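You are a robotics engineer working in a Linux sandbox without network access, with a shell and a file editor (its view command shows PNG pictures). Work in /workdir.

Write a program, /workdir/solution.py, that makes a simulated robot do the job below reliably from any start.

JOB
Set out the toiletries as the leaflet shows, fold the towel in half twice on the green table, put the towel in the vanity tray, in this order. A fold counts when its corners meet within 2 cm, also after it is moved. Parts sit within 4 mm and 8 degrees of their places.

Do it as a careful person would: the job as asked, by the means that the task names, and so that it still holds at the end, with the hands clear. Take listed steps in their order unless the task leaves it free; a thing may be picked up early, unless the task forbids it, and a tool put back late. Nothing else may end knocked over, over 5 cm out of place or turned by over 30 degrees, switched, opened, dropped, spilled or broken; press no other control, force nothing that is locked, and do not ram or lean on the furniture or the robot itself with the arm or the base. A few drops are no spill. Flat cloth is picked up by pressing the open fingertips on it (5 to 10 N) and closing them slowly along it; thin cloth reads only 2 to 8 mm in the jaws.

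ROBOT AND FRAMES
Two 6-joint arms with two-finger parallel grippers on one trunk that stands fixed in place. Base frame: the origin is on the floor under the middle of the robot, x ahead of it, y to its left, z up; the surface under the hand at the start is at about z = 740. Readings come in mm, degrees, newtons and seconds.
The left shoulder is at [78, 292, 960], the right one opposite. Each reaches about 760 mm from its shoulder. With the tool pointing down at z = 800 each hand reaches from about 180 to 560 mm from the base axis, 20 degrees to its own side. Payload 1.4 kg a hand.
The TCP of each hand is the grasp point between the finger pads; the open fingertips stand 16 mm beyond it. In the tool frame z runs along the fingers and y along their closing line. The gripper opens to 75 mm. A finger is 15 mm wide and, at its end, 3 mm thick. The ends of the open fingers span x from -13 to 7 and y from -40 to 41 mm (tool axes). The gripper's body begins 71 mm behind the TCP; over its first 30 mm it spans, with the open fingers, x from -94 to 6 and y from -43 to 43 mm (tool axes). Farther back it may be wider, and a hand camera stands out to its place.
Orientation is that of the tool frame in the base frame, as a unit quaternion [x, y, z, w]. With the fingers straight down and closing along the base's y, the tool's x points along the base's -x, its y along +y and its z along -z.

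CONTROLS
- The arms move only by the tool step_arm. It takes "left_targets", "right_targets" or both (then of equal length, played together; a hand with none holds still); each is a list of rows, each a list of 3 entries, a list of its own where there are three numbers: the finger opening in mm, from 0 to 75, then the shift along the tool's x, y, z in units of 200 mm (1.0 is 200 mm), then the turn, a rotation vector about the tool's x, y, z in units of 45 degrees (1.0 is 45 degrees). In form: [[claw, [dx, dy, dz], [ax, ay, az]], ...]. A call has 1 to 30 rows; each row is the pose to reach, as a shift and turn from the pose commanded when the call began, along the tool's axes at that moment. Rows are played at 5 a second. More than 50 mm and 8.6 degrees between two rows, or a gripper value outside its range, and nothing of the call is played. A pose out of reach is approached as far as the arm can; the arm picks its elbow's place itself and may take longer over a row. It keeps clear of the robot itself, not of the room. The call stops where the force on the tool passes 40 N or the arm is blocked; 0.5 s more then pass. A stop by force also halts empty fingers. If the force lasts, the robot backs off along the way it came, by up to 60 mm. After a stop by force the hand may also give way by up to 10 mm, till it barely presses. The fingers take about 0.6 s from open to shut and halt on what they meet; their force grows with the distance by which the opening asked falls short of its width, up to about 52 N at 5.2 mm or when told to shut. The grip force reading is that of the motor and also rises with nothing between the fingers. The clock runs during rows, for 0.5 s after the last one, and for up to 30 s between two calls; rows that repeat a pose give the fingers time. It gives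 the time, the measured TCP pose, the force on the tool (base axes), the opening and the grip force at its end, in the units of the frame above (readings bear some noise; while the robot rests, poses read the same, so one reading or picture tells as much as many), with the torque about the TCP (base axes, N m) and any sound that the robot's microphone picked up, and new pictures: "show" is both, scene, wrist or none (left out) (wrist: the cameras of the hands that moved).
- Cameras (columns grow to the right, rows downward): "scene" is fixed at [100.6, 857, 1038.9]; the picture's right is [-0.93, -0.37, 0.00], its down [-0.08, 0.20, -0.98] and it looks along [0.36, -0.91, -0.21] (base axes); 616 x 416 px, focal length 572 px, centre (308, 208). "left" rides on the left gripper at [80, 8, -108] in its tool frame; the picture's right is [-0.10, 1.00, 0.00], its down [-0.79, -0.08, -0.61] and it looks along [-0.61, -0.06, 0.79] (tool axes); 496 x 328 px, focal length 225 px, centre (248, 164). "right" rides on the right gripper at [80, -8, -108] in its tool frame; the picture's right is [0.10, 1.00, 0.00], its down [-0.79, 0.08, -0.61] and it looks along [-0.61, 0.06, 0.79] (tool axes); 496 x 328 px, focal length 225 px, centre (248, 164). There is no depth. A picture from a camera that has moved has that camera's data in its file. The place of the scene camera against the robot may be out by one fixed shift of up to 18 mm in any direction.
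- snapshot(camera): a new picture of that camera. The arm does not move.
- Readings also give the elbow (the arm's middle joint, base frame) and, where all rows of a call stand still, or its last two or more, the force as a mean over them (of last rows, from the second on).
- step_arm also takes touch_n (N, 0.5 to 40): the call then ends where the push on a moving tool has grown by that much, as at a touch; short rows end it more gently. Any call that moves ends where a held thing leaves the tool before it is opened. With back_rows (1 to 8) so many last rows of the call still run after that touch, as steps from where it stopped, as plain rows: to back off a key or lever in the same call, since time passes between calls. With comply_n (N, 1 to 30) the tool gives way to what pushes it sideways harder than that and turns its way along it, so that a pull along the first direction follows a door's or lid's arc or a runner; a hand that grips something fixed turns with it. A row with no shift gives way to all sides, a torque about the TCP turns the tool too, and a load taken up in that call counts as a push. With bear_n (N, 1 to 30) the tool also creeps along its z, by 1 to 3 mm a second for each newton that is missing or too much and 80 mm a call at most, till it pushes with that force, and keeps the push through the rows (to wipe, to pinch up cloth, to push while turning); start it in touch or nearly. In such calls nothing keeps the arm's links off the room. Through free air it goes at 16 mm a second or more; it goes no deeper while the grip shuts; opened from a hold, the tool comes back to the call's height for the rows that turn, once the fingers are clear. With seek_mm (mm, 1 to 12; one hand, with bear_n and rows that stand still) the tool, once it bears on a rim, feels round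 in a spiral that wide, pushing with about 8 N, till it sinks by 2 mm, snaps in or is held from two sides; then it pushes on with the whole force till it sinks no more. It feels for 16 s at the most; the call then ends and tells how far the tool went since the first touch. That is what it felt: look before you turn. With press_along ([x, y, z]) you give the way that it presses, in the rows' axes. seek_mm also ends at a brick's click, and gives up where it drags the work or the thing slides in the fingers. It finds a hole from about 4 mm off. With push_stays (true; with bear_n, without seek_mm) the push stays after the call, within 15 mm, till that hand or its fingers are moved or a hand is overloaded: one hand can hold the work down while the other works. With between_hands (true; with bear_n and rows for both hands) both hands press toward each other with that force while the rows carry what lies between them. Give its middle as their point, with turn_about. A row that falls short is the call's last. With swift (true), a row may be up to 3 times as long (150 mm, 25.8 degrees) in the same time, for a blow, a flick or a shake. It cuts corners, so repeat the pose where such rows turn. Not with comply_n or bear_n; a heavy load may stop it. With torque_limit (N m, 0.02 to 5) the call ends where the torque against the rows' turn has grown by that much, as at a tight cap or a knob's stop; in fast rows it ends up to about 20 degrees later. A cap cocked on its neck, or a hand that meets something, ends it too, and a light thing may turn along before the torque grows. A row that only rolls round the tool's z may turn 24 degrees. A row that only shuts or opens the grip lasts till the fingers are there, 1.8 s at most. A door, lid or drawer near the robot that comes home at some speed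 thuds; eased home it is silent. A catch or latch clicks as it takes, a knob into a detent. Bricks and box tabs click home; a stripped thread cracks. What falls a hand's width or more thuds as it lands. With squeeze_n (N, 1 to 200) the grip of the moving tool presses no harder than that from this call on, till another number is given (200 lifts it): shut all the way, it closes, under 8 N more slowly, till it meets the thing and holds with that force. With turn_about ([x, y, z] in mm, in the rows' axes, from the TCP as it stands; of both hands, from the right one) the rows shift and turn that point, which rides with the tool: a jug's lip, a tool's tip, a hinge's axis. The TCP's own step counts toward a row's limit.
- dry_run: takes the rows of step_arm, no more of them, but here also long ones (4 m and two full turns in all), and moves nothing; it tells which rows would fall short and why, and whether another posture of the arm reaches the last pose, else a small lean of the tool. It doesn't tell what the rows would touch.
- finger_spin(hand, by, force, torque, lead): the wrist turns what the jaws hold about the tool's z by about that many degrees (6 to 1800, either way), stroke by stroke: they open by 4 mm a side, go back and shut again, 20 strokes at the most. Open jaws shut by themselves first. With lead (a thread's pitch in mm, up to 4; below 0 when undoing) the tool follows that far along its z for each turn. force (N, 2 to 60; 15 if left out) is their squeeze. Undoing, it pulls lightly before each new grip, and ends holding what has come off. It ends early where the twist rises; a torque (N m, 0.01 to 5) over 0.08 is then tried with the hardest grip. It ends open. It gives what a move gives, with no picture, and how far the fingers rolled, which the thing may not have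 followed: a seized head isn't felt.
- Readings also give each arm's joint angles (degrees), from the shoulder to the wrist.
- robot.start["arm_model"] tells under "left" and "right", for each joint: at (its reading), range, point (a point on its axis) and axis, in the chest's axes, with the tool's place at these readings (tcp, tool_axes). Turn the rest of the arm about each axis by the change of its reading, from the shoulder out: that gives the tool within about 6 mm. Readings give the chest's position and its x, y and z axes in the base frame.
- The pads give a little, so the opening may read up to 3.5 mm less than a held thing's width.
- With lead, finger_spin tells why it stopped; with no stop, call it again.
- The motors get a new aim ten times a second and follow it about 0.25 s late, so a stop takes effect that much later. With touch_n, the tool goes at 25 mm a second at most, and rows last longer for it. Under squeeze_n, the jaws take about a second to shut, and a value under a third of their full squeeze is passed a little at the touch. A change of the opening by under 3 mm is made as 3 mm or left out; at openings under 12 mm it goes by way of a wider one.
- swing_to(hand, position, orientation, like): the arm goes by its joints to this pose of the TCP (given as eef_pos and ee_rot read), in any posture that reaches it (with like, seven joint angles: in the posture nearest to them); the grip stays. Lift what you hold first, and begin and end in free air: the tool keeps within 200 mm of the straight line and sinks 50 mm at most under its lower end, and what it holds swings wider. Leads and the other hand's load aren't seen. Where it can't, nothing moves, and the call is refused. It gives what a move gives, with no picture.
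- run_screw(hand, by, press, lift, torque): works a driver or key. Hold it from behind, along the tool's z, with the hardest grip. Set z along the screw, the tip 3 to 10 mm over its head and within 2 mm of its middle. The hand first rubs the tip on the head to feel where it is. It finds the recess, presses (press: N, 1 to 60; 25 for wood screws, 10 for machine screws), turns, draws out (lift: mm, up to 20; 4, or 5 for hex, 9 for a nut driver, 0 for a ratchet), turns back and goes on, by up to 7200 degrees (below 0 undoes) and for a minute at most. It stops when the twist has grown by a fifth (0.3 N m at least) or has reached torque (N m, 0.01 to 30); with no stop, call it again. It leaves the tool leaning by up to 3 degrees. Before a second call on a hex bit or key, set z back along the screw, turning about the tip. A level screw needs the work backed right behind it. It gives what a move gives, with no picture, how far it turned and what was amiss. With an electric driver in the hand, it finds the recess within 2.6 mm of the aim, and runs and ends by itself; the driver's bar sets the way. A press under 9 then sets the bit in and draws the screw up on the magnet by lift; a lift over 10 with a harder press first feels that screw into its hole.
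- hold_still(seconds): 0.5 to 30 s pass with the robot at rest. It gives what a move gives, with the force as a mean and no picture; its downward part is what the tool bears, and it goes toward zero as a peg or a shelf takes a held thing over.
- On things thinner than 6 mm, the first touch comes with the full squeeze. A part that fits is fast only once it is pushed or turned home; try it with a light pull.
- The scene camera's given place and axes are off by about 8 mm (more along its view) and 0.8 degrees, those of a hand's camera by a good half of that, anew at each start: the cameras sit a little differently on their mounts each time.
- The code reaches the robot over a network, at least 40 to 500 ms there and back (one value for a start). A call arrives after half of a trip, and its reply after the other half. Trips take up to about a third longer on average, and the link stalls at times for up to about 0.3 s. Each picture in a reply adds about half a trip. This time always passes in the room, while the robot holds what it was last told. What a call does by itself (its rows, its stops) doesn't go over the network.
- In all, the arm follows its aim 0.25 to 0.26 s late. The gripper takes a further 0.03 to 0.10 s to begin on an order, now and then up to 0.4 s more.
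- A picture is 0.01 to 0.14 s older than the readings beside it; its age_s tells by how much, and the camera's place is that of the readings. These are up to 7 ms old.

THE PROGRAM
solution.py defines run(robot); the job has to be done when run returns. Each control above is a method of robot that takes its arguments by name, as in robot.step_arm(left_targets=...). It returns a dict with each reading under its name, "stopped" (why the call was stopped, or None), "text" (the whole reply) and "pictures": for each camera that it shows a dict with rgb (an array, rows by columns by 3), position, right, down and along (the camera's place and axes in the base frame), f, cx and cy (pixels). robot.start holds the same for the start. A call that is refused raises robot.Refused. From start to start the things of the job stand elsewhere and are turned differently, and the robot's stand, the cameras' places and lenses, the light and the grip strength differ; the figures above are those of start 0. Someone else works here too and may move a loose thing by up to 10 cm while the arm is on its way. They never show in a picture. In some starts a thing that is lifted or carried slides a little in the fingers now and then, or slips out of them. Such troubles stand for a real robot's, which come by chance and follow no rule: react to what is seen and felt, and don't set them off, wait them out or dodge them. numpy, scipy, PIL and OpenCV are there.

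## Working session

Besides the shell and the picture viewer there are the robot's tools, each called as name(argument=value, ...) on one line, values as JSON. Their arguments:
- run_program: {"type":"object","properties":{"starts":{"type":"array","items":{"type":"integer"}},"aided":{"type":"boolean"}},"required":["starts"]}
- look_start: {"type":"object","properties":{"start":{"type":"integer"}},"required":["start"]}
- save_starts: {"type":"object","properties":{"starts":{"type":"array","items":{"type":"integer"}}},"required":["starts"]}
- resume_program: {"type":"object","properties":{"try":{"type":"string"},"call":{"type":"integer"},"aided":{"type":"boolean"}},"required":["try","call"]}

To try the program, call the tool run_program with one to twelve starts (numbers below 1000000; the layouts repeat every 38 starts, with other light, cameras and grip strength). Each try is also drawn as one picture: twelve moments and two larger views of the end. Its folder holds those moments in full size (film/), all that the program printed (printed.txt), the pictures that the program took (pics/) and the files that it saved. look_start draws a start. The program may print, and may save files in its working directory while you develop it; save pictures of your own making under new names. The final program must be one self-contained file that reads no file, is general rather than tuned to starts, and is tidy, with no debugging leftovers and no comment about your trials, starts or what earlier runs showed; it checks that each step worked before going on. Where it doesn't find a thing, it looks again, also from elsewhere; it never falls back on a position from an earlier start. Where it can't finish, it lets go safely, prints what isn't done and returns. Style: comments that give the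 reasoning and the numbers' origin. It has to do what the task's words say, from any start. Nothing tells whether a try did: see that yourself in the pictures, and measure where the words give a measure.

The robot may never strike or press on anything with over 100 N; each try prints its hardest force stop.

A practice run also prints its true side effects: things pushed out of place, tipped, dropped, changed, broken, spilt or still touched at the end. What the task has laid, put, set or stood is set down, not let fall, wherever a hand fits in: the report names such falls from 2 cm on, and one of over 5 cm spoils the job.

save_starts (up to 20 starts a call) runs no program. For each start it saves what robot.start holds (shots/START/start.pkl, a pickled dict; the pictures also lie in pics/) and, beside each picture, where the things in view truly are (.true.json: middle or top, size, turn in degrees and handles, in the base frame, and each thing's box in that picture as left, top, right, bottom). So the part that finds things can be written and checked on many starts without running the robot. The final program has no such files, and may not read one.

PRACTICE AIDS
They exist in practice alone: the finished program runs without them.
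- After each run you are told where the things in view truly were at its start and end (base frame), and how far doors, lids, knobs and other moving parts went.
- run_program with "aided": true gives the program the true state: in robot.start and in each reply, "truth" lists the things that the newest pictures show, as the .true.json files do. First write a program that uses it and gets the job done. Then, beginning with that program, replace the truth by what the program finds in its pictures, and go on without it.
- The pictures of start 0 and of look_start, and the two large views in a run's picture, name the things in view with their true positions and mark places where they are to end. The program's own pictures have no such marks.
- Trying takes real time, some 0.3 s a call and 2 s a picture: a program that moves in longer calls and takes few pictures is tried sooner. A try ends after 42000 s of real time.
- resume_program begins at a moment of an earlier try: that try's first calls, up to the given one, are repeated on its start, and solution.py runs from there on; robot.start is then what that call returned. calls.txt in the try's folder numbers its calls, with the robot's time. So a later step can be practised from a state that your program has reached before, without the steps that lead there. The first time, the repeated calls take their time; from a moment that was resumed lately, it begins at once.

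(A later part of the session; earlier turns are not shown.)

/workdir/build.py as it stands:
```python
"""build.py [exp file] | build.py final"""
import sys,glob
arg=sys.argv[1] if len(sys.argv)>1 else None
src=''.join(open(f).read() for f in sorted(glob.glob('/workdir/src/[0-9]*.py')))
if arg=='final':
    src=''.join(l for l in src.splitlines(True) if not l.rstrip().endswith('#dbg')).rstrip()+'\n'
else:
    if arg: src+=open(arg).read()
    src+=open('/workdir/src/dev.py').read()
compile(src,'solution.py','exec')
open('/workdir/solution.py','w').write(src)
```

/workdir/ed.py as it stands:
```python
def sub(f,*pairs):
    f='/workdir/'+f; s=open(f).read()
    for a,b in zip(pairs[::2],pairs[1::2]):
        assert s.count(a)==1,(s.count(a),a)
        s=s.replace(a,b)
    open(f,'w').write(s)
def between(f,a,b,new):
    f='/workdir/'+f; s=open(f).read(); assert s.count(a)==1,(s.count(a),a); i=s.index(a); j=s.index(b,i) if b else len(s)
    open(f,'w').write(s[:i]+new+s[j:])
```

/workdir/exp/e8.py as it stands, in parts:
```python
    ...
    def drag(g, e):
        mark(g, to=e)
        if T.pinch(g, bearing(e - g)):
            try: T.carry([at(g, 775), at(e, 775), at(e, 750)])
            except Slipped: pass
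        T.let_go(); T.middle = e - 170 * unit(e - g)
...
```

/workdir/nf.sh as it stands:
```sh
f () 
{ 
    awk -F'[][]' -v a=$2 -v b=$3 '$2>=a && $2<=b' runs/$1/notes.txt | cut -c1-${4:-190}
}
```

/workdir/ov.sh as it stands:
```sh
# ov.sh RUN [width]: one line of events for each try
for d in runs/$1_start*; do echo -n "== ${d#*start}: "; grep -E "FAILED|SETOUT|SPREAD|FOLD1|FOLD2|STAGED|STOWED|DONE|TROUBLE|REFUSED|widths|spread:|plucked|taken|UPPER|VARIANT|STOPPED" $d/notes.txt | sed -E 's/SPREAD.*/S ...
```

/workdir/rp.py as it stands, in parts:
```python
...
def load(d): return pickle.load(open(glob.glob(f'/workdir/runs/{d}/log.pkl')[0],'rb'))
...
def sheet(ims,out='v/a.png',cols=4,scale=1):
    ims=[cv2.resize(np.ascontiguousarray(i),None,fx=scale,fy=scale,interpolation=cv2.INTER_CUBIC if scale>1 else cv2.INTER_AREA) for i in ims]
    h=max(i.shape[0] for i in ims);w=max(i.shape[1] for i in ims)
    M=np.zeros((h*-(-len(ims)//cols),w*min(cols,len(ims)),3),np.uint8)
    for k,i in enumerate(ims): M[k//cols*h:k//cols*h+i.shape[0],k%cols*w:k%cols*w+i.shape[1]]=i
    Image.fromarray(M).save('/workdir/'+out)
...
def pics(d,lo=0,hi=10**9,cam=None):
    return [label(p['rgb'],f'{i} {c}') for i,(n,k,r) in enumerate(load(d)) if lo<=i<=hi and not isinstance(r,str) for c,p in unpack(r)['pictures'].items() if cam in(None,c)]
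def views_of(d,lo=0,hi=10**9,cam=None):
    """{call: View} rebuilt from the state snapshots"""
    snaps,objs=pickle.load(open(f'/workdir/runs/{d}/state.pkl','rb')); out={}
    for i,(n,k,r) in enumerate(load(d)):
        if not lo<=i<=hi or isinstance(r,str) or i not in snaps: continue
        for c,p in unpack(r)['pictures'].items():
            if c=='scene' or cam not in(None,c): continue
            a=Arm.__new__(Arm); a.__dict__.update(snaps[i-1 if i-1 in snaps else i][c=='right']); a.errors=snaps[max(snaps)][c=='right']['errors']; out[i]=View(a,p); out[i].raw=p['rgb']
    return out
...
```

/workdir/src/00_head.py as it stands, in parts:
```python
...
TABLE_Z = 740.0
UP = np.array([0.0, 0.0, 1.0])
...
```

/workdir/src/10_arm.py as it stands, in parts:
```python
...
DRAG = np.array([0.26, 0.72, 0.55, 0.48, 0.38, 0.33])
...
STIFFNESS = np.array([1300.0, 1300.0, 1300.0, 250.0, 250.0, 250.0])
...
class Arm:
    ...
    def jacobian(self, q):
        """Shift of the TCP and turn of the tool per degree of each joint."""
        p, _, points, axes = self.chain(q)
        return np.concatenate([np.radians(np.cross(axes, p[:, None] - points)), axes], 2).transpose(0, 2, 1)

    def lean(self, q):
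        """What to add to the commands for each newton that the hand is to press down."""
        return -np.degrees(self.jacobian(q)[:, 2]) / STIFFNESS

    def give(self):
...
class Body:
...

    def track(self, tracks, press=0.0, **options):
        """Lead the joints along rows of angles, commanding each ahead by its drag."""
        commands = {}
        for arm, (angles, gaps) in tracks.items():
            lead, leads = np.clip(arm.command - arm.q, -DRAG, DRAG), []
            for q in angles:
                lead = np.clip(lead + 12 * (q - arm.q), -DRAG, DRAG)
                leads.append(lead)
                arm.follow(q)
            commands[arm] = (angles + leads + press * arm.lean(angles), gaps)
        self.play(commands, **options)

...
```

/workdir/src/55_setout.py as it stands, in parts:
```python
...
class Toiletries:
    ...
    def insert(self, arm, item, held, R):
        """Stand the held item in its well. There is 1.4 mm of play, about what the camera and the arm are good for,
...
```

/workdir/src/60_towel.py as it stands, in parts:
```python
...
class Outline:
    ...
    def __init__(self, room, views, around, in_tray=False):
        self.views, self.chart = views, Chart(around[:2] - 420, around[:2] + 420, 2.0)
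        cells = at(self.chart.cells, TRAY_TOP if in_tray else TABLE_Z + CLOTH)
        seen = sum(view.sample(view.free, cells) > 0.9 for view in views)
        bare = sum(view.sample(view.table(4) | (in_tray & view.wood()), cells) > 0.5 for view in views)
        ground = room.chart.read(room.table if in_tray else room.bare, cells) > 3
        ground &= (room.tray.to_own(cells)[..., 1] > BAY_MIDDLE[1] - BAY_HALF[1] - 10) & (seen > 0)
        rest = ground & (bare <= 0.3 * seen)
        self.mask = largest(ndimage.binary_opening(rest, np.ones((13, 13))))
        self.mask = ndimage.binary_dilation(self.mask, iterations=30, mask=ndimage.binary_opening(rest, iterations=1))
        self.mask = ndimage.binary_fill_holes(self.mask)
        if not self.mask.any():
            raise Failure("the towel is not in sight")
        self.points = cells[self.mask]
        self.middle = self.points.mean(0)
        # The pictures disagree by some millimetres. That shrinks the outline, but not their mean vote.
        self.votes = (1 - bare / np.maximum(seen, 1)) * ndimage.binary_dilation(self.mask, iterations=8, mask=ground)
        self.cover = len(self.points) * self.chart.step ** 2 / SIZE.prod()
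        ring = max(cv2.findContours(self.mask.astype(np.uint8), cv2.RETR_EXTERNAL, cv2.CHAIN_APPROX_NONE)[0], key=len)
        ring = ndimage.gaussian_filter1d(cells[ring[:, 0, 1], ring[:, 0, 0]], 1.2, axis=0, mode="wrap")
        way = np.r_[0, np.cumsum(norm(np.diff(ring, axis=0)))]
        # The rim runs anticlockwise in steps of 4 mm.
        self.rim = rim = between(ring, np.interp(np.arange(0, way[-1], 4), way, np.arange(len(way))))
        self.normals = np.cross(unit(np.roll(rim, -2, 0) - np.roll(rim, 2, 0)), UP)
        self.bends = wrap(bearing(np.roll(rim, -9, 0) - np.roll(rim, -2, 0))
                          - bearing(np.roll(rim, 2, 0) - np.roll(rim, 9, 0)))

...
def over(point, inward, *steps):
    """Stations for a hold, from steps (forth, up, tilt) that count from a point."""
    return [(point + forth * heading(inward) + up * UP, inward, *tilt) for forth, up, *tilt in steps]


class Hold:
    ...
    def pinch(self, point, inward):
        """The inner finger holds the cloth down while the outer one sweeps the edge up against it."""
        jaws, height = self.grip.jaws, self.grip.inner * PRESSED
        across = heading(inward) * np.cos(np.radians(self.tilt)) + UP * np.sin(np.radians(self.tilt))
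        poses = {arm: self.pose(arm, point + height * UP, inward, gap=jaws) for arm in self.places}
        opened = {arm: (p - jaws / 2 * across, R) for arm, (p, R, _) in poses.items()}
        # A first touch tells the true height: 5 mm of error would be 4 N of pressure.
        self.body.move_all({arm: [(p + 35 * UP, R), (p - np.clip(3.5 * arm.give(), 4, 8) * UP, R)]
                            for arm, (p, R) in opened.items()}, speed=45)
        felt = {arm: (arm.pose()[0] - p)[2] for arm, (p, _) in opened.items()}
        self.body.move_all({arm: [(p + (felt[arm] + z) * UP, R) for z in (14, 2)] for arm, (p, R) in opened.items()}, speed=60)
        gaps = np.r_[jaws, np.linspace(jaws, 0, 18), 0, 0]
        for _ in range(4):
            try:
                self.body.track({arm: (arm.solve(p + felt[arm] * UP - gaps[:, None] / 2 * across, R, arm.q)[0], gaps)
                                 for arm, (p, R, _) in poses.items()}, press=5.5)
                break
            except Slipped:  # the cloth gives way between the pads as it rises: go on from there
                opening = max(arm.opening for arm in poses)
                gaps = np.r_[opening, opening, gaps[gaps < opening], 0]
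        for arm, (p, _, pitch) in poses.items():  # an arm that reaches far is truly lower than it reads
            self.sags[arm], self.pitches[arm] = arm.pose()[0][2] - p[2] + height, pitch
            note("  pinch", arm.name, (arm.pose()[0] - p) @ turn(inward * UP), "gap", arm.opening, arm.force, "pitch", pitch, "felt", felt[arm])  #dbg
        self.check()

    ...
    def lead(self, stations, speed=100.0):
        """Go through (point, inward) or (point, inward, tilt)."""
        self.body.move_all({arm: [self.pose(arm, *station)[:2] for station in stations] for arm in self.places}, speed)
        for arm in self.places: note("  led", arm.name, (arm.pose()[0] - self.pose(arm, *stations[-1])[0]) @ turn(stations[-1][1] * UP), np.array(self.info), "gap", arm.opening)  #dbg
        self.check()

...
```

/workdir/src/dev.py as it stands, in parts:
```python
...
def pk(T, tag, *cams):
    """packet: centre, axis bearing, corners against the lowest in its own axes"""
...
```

View /workdir/v/a.png

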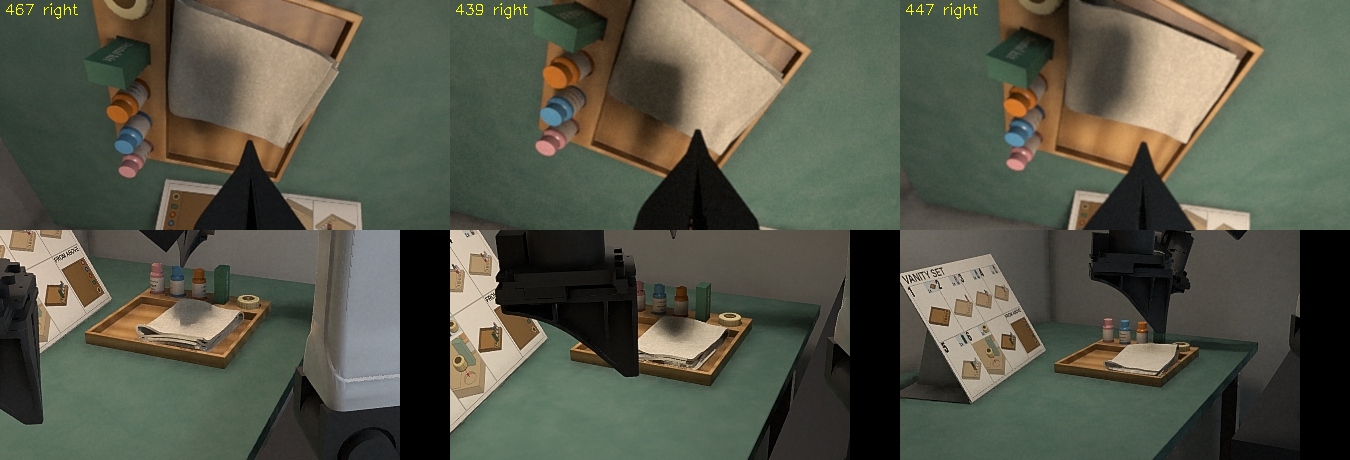

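```bash
cd /workdir && python3 - <<'EOF'
from ed import *
T='src/60_towel.py'
between(T,"            # The hand leans away from the toiletries","            pk(self, \"laid\"",'''            # The hand leans away from the toiletries as it comes down, and overshoots so that the open end drops in.
            approach = over(point, inward, (-8, 30), (-30, 50)) + over(end, last, (120, 60, -15), (60, 42, -25))
            landing = over(end, last, (-9, 26, -30), (0, 22, -30))
            hold.lead(approach[:4 if crease[2] == TABLE_Z else 1] + landing, speed=60)
''')
EOF
grep -H -E -B4 "towel is not in the fingers|STOPPED" runs/04[56]*/notes.txt | grep -E "pinch |led |not in the fingers|STOPPED" | grep -v raise | sed -E 's/runs.0(..)_start([0-9]+).notes.txt./\1_\2/; s/stopped in //; s/: the held.*//; s/ +/ /g; s/(\.[0-9])[0-9]/\1/g; s/the towel is //' | cut -c1-100
```

```text
45_1[492] STOPPED row 16 (left hand)
45_10[70] STOPPED row 4 (right hand)
45_10[412] led left [ -6.8 -5.7 -11. ] [0 0 0] gap 1.7
45_10[412] led right [-0.3 2.7 -0.7 ] [ 0 10 8] gap 2.0
45_10[413] STOPPED row 7 (right hand)
45_12[394] pinch left [-6.6 -8.8 -1.2] gap 2.9 [-3.7 -2.6 7.2] pitch 0 felt -1.1
45_12[394] pinch right [-7.1 3.5 1.1] gap 0.0 [-2.5 -1.7 5.5] pitch 25 felt 2.4
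45_12[394] FAILED 0 not in the fingers
45_37[493] pinch right [-8.0 3.0 5.8] gap 2.1 [-3.6 -3. 6.2] pitch 35 felt 8.0
45_37[496] STOPPED row 11 (right hand)
45_9[216] STOPPED row 6 (right hand)
45_9[666] led left [-7. -1.3 -5.5] [ 0 0 32] gap 2.2
45_9[666] led right [-1.4 0.5 -1.6 ] [ 0 0 64] gap 2.5
45_9[669] STOPPED row 23 (right hand)
46_128[202] STOPPED row 5 (right hand)
46_128[395] led left [-7.0 -3.1 -4.7] [0 0 0] gap 0.7
46_128[395] led right [3.3 2.1 0.8] [0 0 0] gap 3.0
46_128[395] FAILED 0 not in the fingers
46_128[396] STOPPED row 4 (left hand)
46_128[497] pinch left [-10.6 3.2 -2.4] gap 0.0 [-5.3 -0.5 5.5] pitch 0 felt -1.0
46_128[497] spread: not in the fingers
46_131[454] pinch left [-1.8 -0.9 0.6] gap 3.7 [-2.2 -1. 7.2] pitch 0 felt -1.4
46_131[454] pinch right [-7.6 -0.9 2.0] gap 2.0 [-3.8 -5.3 6.3] pitch 30 felt 3.8
46_131[455] STOPPED row 8 (right hand)
46_131[700] pinch right [-10.6 -2.9 -0.0] gap 1.7 [-3.8 -5.1 6.6] pitch 5 felt 1.1
46_131[701] led left [-0.0 -0.9 -0.7 ] [0 0 0] gap 4.1
46_131[701] led right [-1.2 -0.2 -2.4 ] [0 5 8] gap 0.0
46_131[701] spread: not in the fingers
46_132[166] STOPPED row 1 (right hand)
46_136[430] STOPPED row 17 (right hand)
46_138[344] pinch left [-5.3 -6.5 1.8] gap 2.3 [-4. -1.7 8.4] pitch 0 felt -1.6
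46_138[344] pinch right [-9.8 2.2 5.4 ] gap 0.0 [-3.1 -4.7 6. ] pitch 30 felt 7.1
46_138[344] FAILED 0 not in the fingers
```

```bash
cd /workdir && cat an4.py | head -40; source nf.sh; f 046_start138 333 344 150; f 045_start12 383 394 150; f 046_start128 378 400 150;  python3 -c "
from rp import *
ims=pics('046_start138',338,344,'right')+pics('045_start12',388,394,'right')+pics('046_start128',374,395,'left')+pics('045_start37',488,496,'right')+pics('045_start10',404,413,'right')+pics('046_start131',448,455,'right')+pics('046_start131',695,701,'right')
sheet([i[:200,120:380] for i in ims],cols=6,scale=0.9)"
```

```text
import glob,re,sys,numpy as np
rows=[]
for f in sorted(sum((glob.glob(f'runs/{r}_start*/notes.txt') for r in sys.argv[1:]),[])):
    L=open(f).read().split('\n')
    for i,l in enumerate(L):
        m=re.match(r'\[(\d+)\]   pinch (\w+) \[(.*?)\] gap (\S+) \[(.*?)\] pitch (\S+)',l)
        if not m: continue
        c=int(m[1]); lost=''
        for k in L[i:i+30]:
            n=re.match(r'\[(\d+)\] STOPPED.*\((\w+) hand\): the held',k)
            if n and int(n[1])<c+16 and n[2]==m[2]: lost='LOST +%d'%(int(n[1])-c)
        two=any(re.match(r'\[%d\]   pinch'%c,k) for k in (L[i-1],L[i+1]))
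        rows.append((f[5:-10],c,m[2],two,np.array(m[3].split(),float),float(m[4]),np.array(m[5].split(),float),m[6],lost))
np.set_printoptions(precision=1,suppress=True)
for r in rows:
    if r[-1] or r[5]<1.2 or r[4][2]<-3: print(*r)
for a in ('left','right'):
    X=np.array([np.r_[r[4],r[5],r[6][2]] for r in rows if r[2]==a and r[3]]); print(a,len(X),np.percentile(X,[5,25,50,75,95],axis=0).T)
[333] shot 3 cover 1.00 [[554. 597. 743.] [553. 203. 743.] [277. 200. 743.] [284. 597. 743.]] 1.00
[333] misses [[8.23 5.4 ] [4.51 1.52]] plain [385.9 404.9] 1 tired 0
[333] stroke [ 2.23  0.82  0.11  0.    0.    0.   20.  ] lack 2.23
[333] SPREAD [[281.9 600.5 745.5] [271.5 205.6 745.5]]
[341]   corner left [282.6 601.8 742.8] -45.30 [0.88 1.  ]
[341]   corner right [274.6 205.6 742.8] 44.70 [0.89 1.  ]
[341] hover [[282,271,3],[280,-123,3],[4,-125,3],[12,272,3]]   D []
[344]   pinch left [-5.33 -6.55  1.85] gap 2.30 [-4.  -1.7  8.4] pitch 0 felt -1.67
[344]   pinch right [-9.85  2.2   5.4 ] gap 0.00 [-3.1 -4.7  6. ] pitch 30 felt 7.13
[344] FAILED 0 the towel is not in the fingers
[383] shot 3 cover 0.98 [[680. 453. 748.] [570.  73. 744.] [307. 156. 743.] [416. 534. 743.]] 1.00
[383] misses [[2.98 5.8 ] [5.87 9.23]] plain [388.  387.4] 1 tired 0
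[383] stroke [ 2.98  0.32  0.21  0.    0.    1.57 20.  ] lack 2.98
[383] SPREAD [[415.9 543.1 745.5] [293.9 167.4 745.5]]
[391]   corner left [412.2 539.4 742.8] -61.80 [0.86 1.  ]
[391]   corner right [302.6 159.9 742.8] 27.00 [0.9 1. ]
[391] hover [[315,254,8],[273,-139,4],[0,-103,3],[42,289,3]]   D []
[394]   pinch left [-6.66 -8.83 -1.26] gap 2.90 [-3.7 -2.6  7.2] pitch 0 felt -1.13
[394]   pinch right [-7.18  3.51  1.18] gap 0.00 [-2.5 -1.7  5.5] pitch 25 felt 2.41
[394] FAILED 0 the towel is not in the fingers
[378]   corner left [301.2 352.7 742.8] -33.60 [0.88 1.  ]
[378]   corner right [361.1 -43.8 742.8] 55.20 [0.89 1.  ]
[378] hover [[194,101,5],[312,-251,3],[40,-300,3],[-16,91,3]]   D []
[381]   pinch left [-13.24  -1.7   -3.4 ] gap 3.70 [-3.6  2.6 14.2] pitch 0 felt -2.40
[381]   pinch right [-4.91  3.8   1.81] gap 3.00 [-3.8 -0.6  6.6] pitch 0 felt 2.02
[383] pinched [[196,102,5],[303,-259,3],[51,-288,15],[-11,89,4]] tips [[-11,74,0],[50,-272,5]] D []
[383]   run-up 90
[384]   led left [-6.03 -1.44 -6.03] [0 0 0] gap 2.50
[384]   led right [-1.86  0.89 -1.71] [0 0 0] gap 3.00
[385]   led left [-2.83 -1.   -4.  ] [ 0  5 16] gap 2.50
[385]   led right [0.65 2.35 1.65] [ 0 10 24] gap 3.00
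[387] hanging [[-119,187,35],[-75,-204,42],[-93,-194,314],[-95,194,310]] tips [[-93,177,306],[-90,-176,317]] D [25, 21]
[388]   led left [-5.48 -1.93 -9.86] [0 0 0] gap 2.50
[388]   led right [-2.01  1.14 -0.21] [ 0  0 32] gap 3.00
[389]   led left [-7.03 -2.47 -7.79] [0 0 0] gap 2.50
[389]   led right [-0.38  1.01  0.64] [0 0 0] gap 3.00
[393]   corner left [287.8 448.2 742.8] -45.00 [0.87 1.  ]
[393]   corner right [306.   44.4 742.8] 48.80 [0.9 1. ]
[394] coming back [[-28,184,3],[-12,-212,3],[55,-198,82],[49,190,68]] tips [[48,176,64],[55,-177,78]] D [77, 68]
[395]   led left [-7.03 -3.18 -4.72] [0 0 0] gap 0.70
[395]   led right [3.39 2.16 0.87] [0 0 0] gap 3.00
[395] FAILED 0 the towel is not in the fingers
[396]    >> step_arm stopped in row 4 (left hand): the held thing left the tool; the commanded pose is now the measured one
[396] STOPPED stopped in row 4 (left hand): the held thing left the tool; the commanded pose is now the measured one
```

View /workdir/v/a.png

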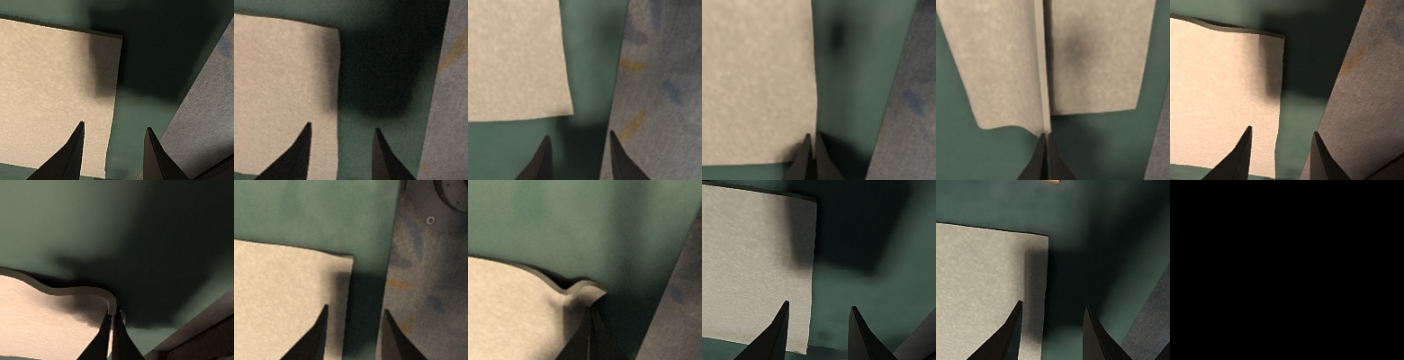

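```bash
cd /workdir && cat > an11.py <<'EOF'
"""command minus reading, in units of DRAG: running mid-range shows a drift of the assumed command"""
from rp import *
for d in [d for r in sys.argv[1:] for d in sorted(glob.glob(f'runs/{r}*'))]:
    snaps=pickle.load(open(d+'/state.pkl','rb'))[0]; K=sorted(snaps)
    for a in (0,1):
        E=np.array([snaps[k][a]['command']-snaps[k][a]['q'] for k in K])
        out=[]
        for i in range(0,len(K)-40,60):
            e=E[i:i+60]; m=(np.percentile(e,92,0)+np.percentile(e,8,0))/2
            x=np.abs(np.median(e,0))-DRAG
            if x.max()>0.25: out.append('%d:%s'%(K[i],np.median(e,0).round(1).tolist()))
        if out: print(d[5:],'LR'[a],' '.join(out[:4]).replace(', ',','))
EOF
python3 an11.py 045 046; python3 - <<'EOF'
import sys; sys.path.insert(0,'/workdir')
from rp import *
d='046_start128'; snaps=pickle.load(open(f'runs/{d}/state.pkl','rb'))[0]; L=load(d)
for k in list(range(350,396)):
    if L[k][0] in('step_arm','swing_to') and ('left_targets' in L[k][1] or L[k][0]=='swing_to'): print(k,L[k][0],(snaps[k][0]['command']-snaps[k][0]['q']).round(1),snaps[k][0]['q'].round(),L[k][2]['left_wrist_force'])
EOF
```

```text
045_start10 L 60:[0.1,-0.6,-0.5,-0.0,0.7,0.4] 120:[0.1,-1.2,-0.0,-0.0,0.7,0.9] 180:[0.2,-1.2,-0.0,-0.0,0.7,0.9] 240:[0.2,-1.2,-0.0,-0.0,0.7,0.9]
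045_start12 L 60:[-0.2,0.4,-0.9,0.5,0.0,0.0] 120:[-0.2,0.4,-0.9,0.5,0.0,0.0] 180:[-0.2,0.4,-0.8,0.5,0.1,0.0]
045_start12 R 300:[-0.5,-0.6,0.5,0.4,-0.4,-0.7] 480:[-0.6,-0.4,0.5,0.1,-0.6,-0.7]
045_start34 L 300:[-0.6,-0.8,0.6,0.2,-0.8,-0.9]
045_start34 R 300:[-0.2,-0.4,-0.2,0.8,0.4,0.2] 360:[-0.4,-0.4,-0.2,0.8,0.4,0.2] 420:[-0.4,-0.4,-0.2,0.8,0.4,0.2] 480:[-0.1,-0.3,0.1,0.4,0.4,0.6]
045_start37 R 240:[-0.3,-0.7,0.6,-0.4,-0.7,-0.4] 300:[-0.3,-0.7,0.6,-0.4,-0.7,-0.4] 360:[-0.3,-0.7,0.6,-0.4,-0.7,-0.4] 600:[-0.5,-0.7,0.4,0.4,-0.7,0.2]
046_start123 L 420:[-0.4,-0.7,-1.0,0.5,0.5,-0.4]
046_start126 R 240:[-0.5,-0.5,0.3,0.6,-0.6,-0.5] 420:[-0.5,-0.6,0.5,0.3,-0.7,-0.7]
046_start127 L 360:[-0.2,0.6,0.1,-0.9,0.2,-0.0] 420:[-0.1,0.5,0.2,-0.9,0.2,-0.1] 660:[-0.1,0.5,0.1,-0.9,0.2,0.1] 900:[-0.1,0.6,-0.0,-0.7,0.2,0.1]
046_start127 R 600:[-0.3,-0.8,-0.4,0.2,-0.7,-0.5] 660:[-0.3,-0.8,-0.4,0.2,-0.7,-0.5]
046_start128 L 300:[0.1,-0.0,-0.9,0.2,0.4,0.0] 1020:[-0.4,-1.0,0.8,-0.4,0.2,-0.4]
046_start128 R 300:[-0.6,-0.3,-0.0,0.2,-0.6,-0.4] 420:[0.8,-1.3,-0.1,1.3,1.2,1.4] 480:[0.8,-1.3,-0.1,1.3,1.2,1.4] 540:[0.8,-1.3,-0.2,1.3,1.2,1.4]
046_start129 R 240:[-0.3,-0.4,0.3,0.3,-0.7,-0.2]
046_start130 L 420:[-0.2,-0.7,0.7,-0.0,-0.5,0.6]
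046_start130 R 360:[-0.1,-0.2,-0.0,0.3,-0.3,0.6]
046_start131 R 480:[-0.1,-0.5,0.3,0.4,-0.1,0.7]
046_start132 L 540:[-0.1,-1.1,-0.1,0.7,-0.7,0.5]
046_start132 R 300:[-0.5,-0.5,0.3,-0.1,-0.7,-0.3] 360:[-0.5,-0.5,0.3,-0.0,-0.7,-0.3]
046_start134 L 60:[-0.8,0.3,0.4,-0.4,-0.4,0.0] 120:[-0.8,0.3,0.4,-0.4,-0.4,0.0] 180:[-0.8,0.3,0.4,-0.4,-0.4,0.0]
046_start136 R 540:[-0.6,-0.7,0.7,0.4,-0.5,-0.5]
046_start137 R 240:[-0.8,-0.8,0.5,-0.1,-0.6,-0.6]
046_start138 L 60:[0.5,0.7,-1.1,0.7,0.1,-0.2] 120:[0.5,0.7,-1.1,0.7,0.1,-0.2] 180:[0.5,0.7,-1.1,0.7,0.1,-0.2]
046_start138 R 240:[-0.5,-1.1,0.6,0.3,-0.5,-0.3] 300:[-0.5,-1.0,0.6,0.3,-0.5,-0.3]
352 step_arm [-13.8  -1.   -0.7   2.3 -49.8 104.9] [ 12.  35.  85.  66. 115. -70.] [-0.5, -0.6, -1.4]
353 step_arm [ 0.3 -1.1 -1.3  0.3  1.4 -0.4] [ 12.  35.  86.  65. 114. -70.] [-1.2, -0.2, -0.1]
356 step_arm [ 0.3 -6.3 -7.6 14.7 -0.4  0.3] [31. 58. 69. 52. 90. -8.] [0.8, 0.8, 0.9]
357 step_arm [-13.1 -13.4  28.7 -14.5   0.4 -13.2] [44. 72. 41. 66. 90.  5.] [1.6, -0.3, 6.1]
358 step_arm [  0.4   6.   13.5 -19.4   0.3   0.5] [44. 68. 27. 86. 90.  5.] [-3.8, 7.5, 4.3]
359 step_arm [ 0.1  0.3 -3.5  2.   0.8  0.2] [44. 67. 31. 85. 88.  5.] [2.5, -2.2, -0.1]
360 step_arm [ 0.2  6.8 -4.5  0.5  0.7  0.1] [44. 60. 32. 86. 89.  5.] [4.5, -4.2, 0.1]
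361 step_arm [ 26.6  53.6 -53.7  12.9  -1.7   4.4] [17.  6. 85. 74. 90.  1.] [-4.6, 4.1, -1.4]
362 step_arm [ 0.1 -1.  -0.2 -0.4  1.2 -0.2] [16.  6. 86. 73. 89.  1.] [3.1, -1.5, 1.4]
365 step_arm [ 0.4  0.2 -1.1  0.1  1.6 -0.3] [ 26.  36.  66.  82. 114. -70.] [-4.1, 3.5, -2.5]
368 step_arm [-0.1 -1.  -0.7  0.2 -0.2  0.9] [-2. 35. 86. 81. 65. 34.] [2.4, 0.6, 0.5]
371 step_arm [ 0.2  0.3 -0.4 -0.5  0.3  0.5] [-19.   3. 140.  34.  89.  79.] [0.4, 0.0, 2.1]
372 step_arm [ 0.2  0.  -0.4 -0.5  0.1  0.5] [-19.   3. 140.  34.  89.  79.] [-1.0, 0.2, 1.1]
379 step_arm [ 0.3  1.8  0.7 -1.7 -0.4  0.3] [-18.  18. 144.  13.  89.  80.] [-3.0, 1.4, 15.6]
380 step_arm [-0.5 -2.5  5.7 -2.4  0.3 -0.4] [-17.  21. 139.  15.  89.  80.] [-1.9, 0.9, 9.8]
381 step_arm [ 0.7  2.  -0.7 -1.1  1.9  0.5] [-18.  21. 140.  17.  88.  80.] [-3.6, 2.6, 14.2]
384 step_arm [ 40.8  24.   12.  -25.5  14.   46.5] [-56. -18. 102.  80.  75.  35.] [-1.0, 0.3, -1.7]
385 step_arm [-0.4 -1.1  0.2 -0.1 -1.3 -0.2] [-56. -17. 102.  81.  76.  35.] [2.2, 1.1, 1.0]
388 step_arm [  7.6  18.7 -40.4  21.1   0.9   7.7] [-30.  25. 109.  41.  87.  59.] [-4.7, -1.6, -0.3]
389 step_arm [ 0.  -1.6 -0.3 -0.4 -0.5  0. ] [-31.  26. 110.  41.  87.  58.] [3.7, -0.2, -1.4]
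395 step_arm [ -0.   19.1  13.8 -33.4  -0.5  -0. ] [-39.   5. 117.  54.  87.  53.] [0.3, -0.8, 3.1]
```

```bash
cd /workdir && cat > an11.py <<'EOF'
"""drag per arm and try"""
from rp import *
M=[];S=[]
for d in [d for r in sys.argv[1:] for d in sorted(glob.glob(f'runs/{r}*'))]:
    snaps=pickle.load(open(d+'/state.pkl','rb'))[0]; L=load(d[5:])
    for a,n in enumerate(('left','right')):
        E=[]; J=snaps[5][a]['joints']; q=None
        for k in range(1,len(L)-1):
            if L[k][0]!='step_arm' or isinstance(L[k][2],str): continue
            q0,q=q,np.array(L[k][2][n+'_joint angles'])[J]
            if q0 is not None and L[k+1][0]=='hold_still' and n+'_targets' in L[k][1]: E.append(np.where(np.abs(q-q0)>3,np.abs(snaps[k][a]['command']-q),np.nan))
        M.append(np.nanmedian(E,0)); S.append(np.nanstd(E,0))
        if d[5:8]=='046' and a==0: print(d[5:],n,M[-1],S[-1])
print(np.mean(M,0),np.std(M,0),np.mean(S,0))
EOF
python3 an11.py 045 046
```

```text
046_start123 left [0.35 0.68 0.43 0.38 0.5  0.43] [0.14 0.26 0.28 0.22 0.14 0.19]
046_start126 left [0.28 0.76 0.41 0.3  0.38 0.32] [0.1  0.22 0.23 0.19 0.19 0.16]
046_start127 left [0.32 0.57 0.5  0.5  0.43 0.49] [0.13 0.24 0.31 0.33 0.13 0.14]
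046_start128 left [0.26 0.72 0.45 0.38 0.48 0.38] [0.11 0.33 0.34 0.22 0.23 0.18]
046_start129 left [0.28 0.62 0.45 0.38 0.48 0.46] [0.11 0.2  0.3  0.24 0.14 0.14]
046_start130 left [0.29 0.68 0.52 0.43 0.58 0.42] [0.17 0.29 0.58 0.38 0.17 0.19]
046_start131 left [0.26 0.69 0.51 0.36 0.58 0.33] [0.12 0.23 0.22 0.24 0.16 0.19]
046_start132 left [0.26 0.72 0.42 0.5  0.66 0.37] [0.23 0.4  0.61 0.36 0.29 0.26]
046_start134 left [0.36 0.62 0.45 0.38 0.52 0.32] [0.12 0.22 0.29 0.27 0.18 0.17]
046_start136 left [0.22 0.72 0.5  0.48 0.48 0.36] [0.14 0.31 0.37 0.35 0.18 0.2 ]
046_start137 left [0.18 0.75 0.45 0.33 0.48 0.32] [0.12 0.21 0.28 0.18 0.14 0.18]
046_start138 left [0.36 0.72 0.51 0.39 0.48 0.43] [0.14 0.25 0.36 0.23 0.12 0.19]
[0.28 0.7  0.54 0.42 0.5  0.4 ] [0.05 0.06 0.11 0.08 0.06 0.06] [0.14 0.27 0.36 0.28 0.19 0.19]
```

```bash
cd /workdir && python3 - <<'EOF'
from ed import *
T='src/60_towel.py'; A='src/10_arm.py'
sub(A,'''    def lean(self, q):
        """What to add to the commands for each newton that the hand is to press down."""
        return -np.degrees(self.jacobian(q)[:, 2]) / STIFFNESS
''','''    def lean(self, q, way=-UP):
        """What to add to the commands for each newton that the hand is to press this way."""
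        return np.degrees(way @ self.jacobian(q)[:, :3]) / STIFFNESS
''',"def track(self, tracks, press=0.0, **options):","def track(self, tracks, press=0.0, way=-UP, **options):",
'"""Lead the joints along rows of angles, commanding each ahead by its drag."""','"""Lead the joints along rows of angles, commanding each ahead by its drag and by what it takes to press (N)."""',
"press * arm.lean(angles), gaps)","press * arm.lean(angles, way), gaps)")
sub(T,'''        for _ in range(4):
            try:
''','''        for _ in range(4):
            try:  # without a push from the side, the soft arm would let the inner finger slide by 8 mm first
''',"press=5.5)","press=5.5, way=0.35 * across - UP)")
EOF
python3 build.py
```

```text
(no output)
```

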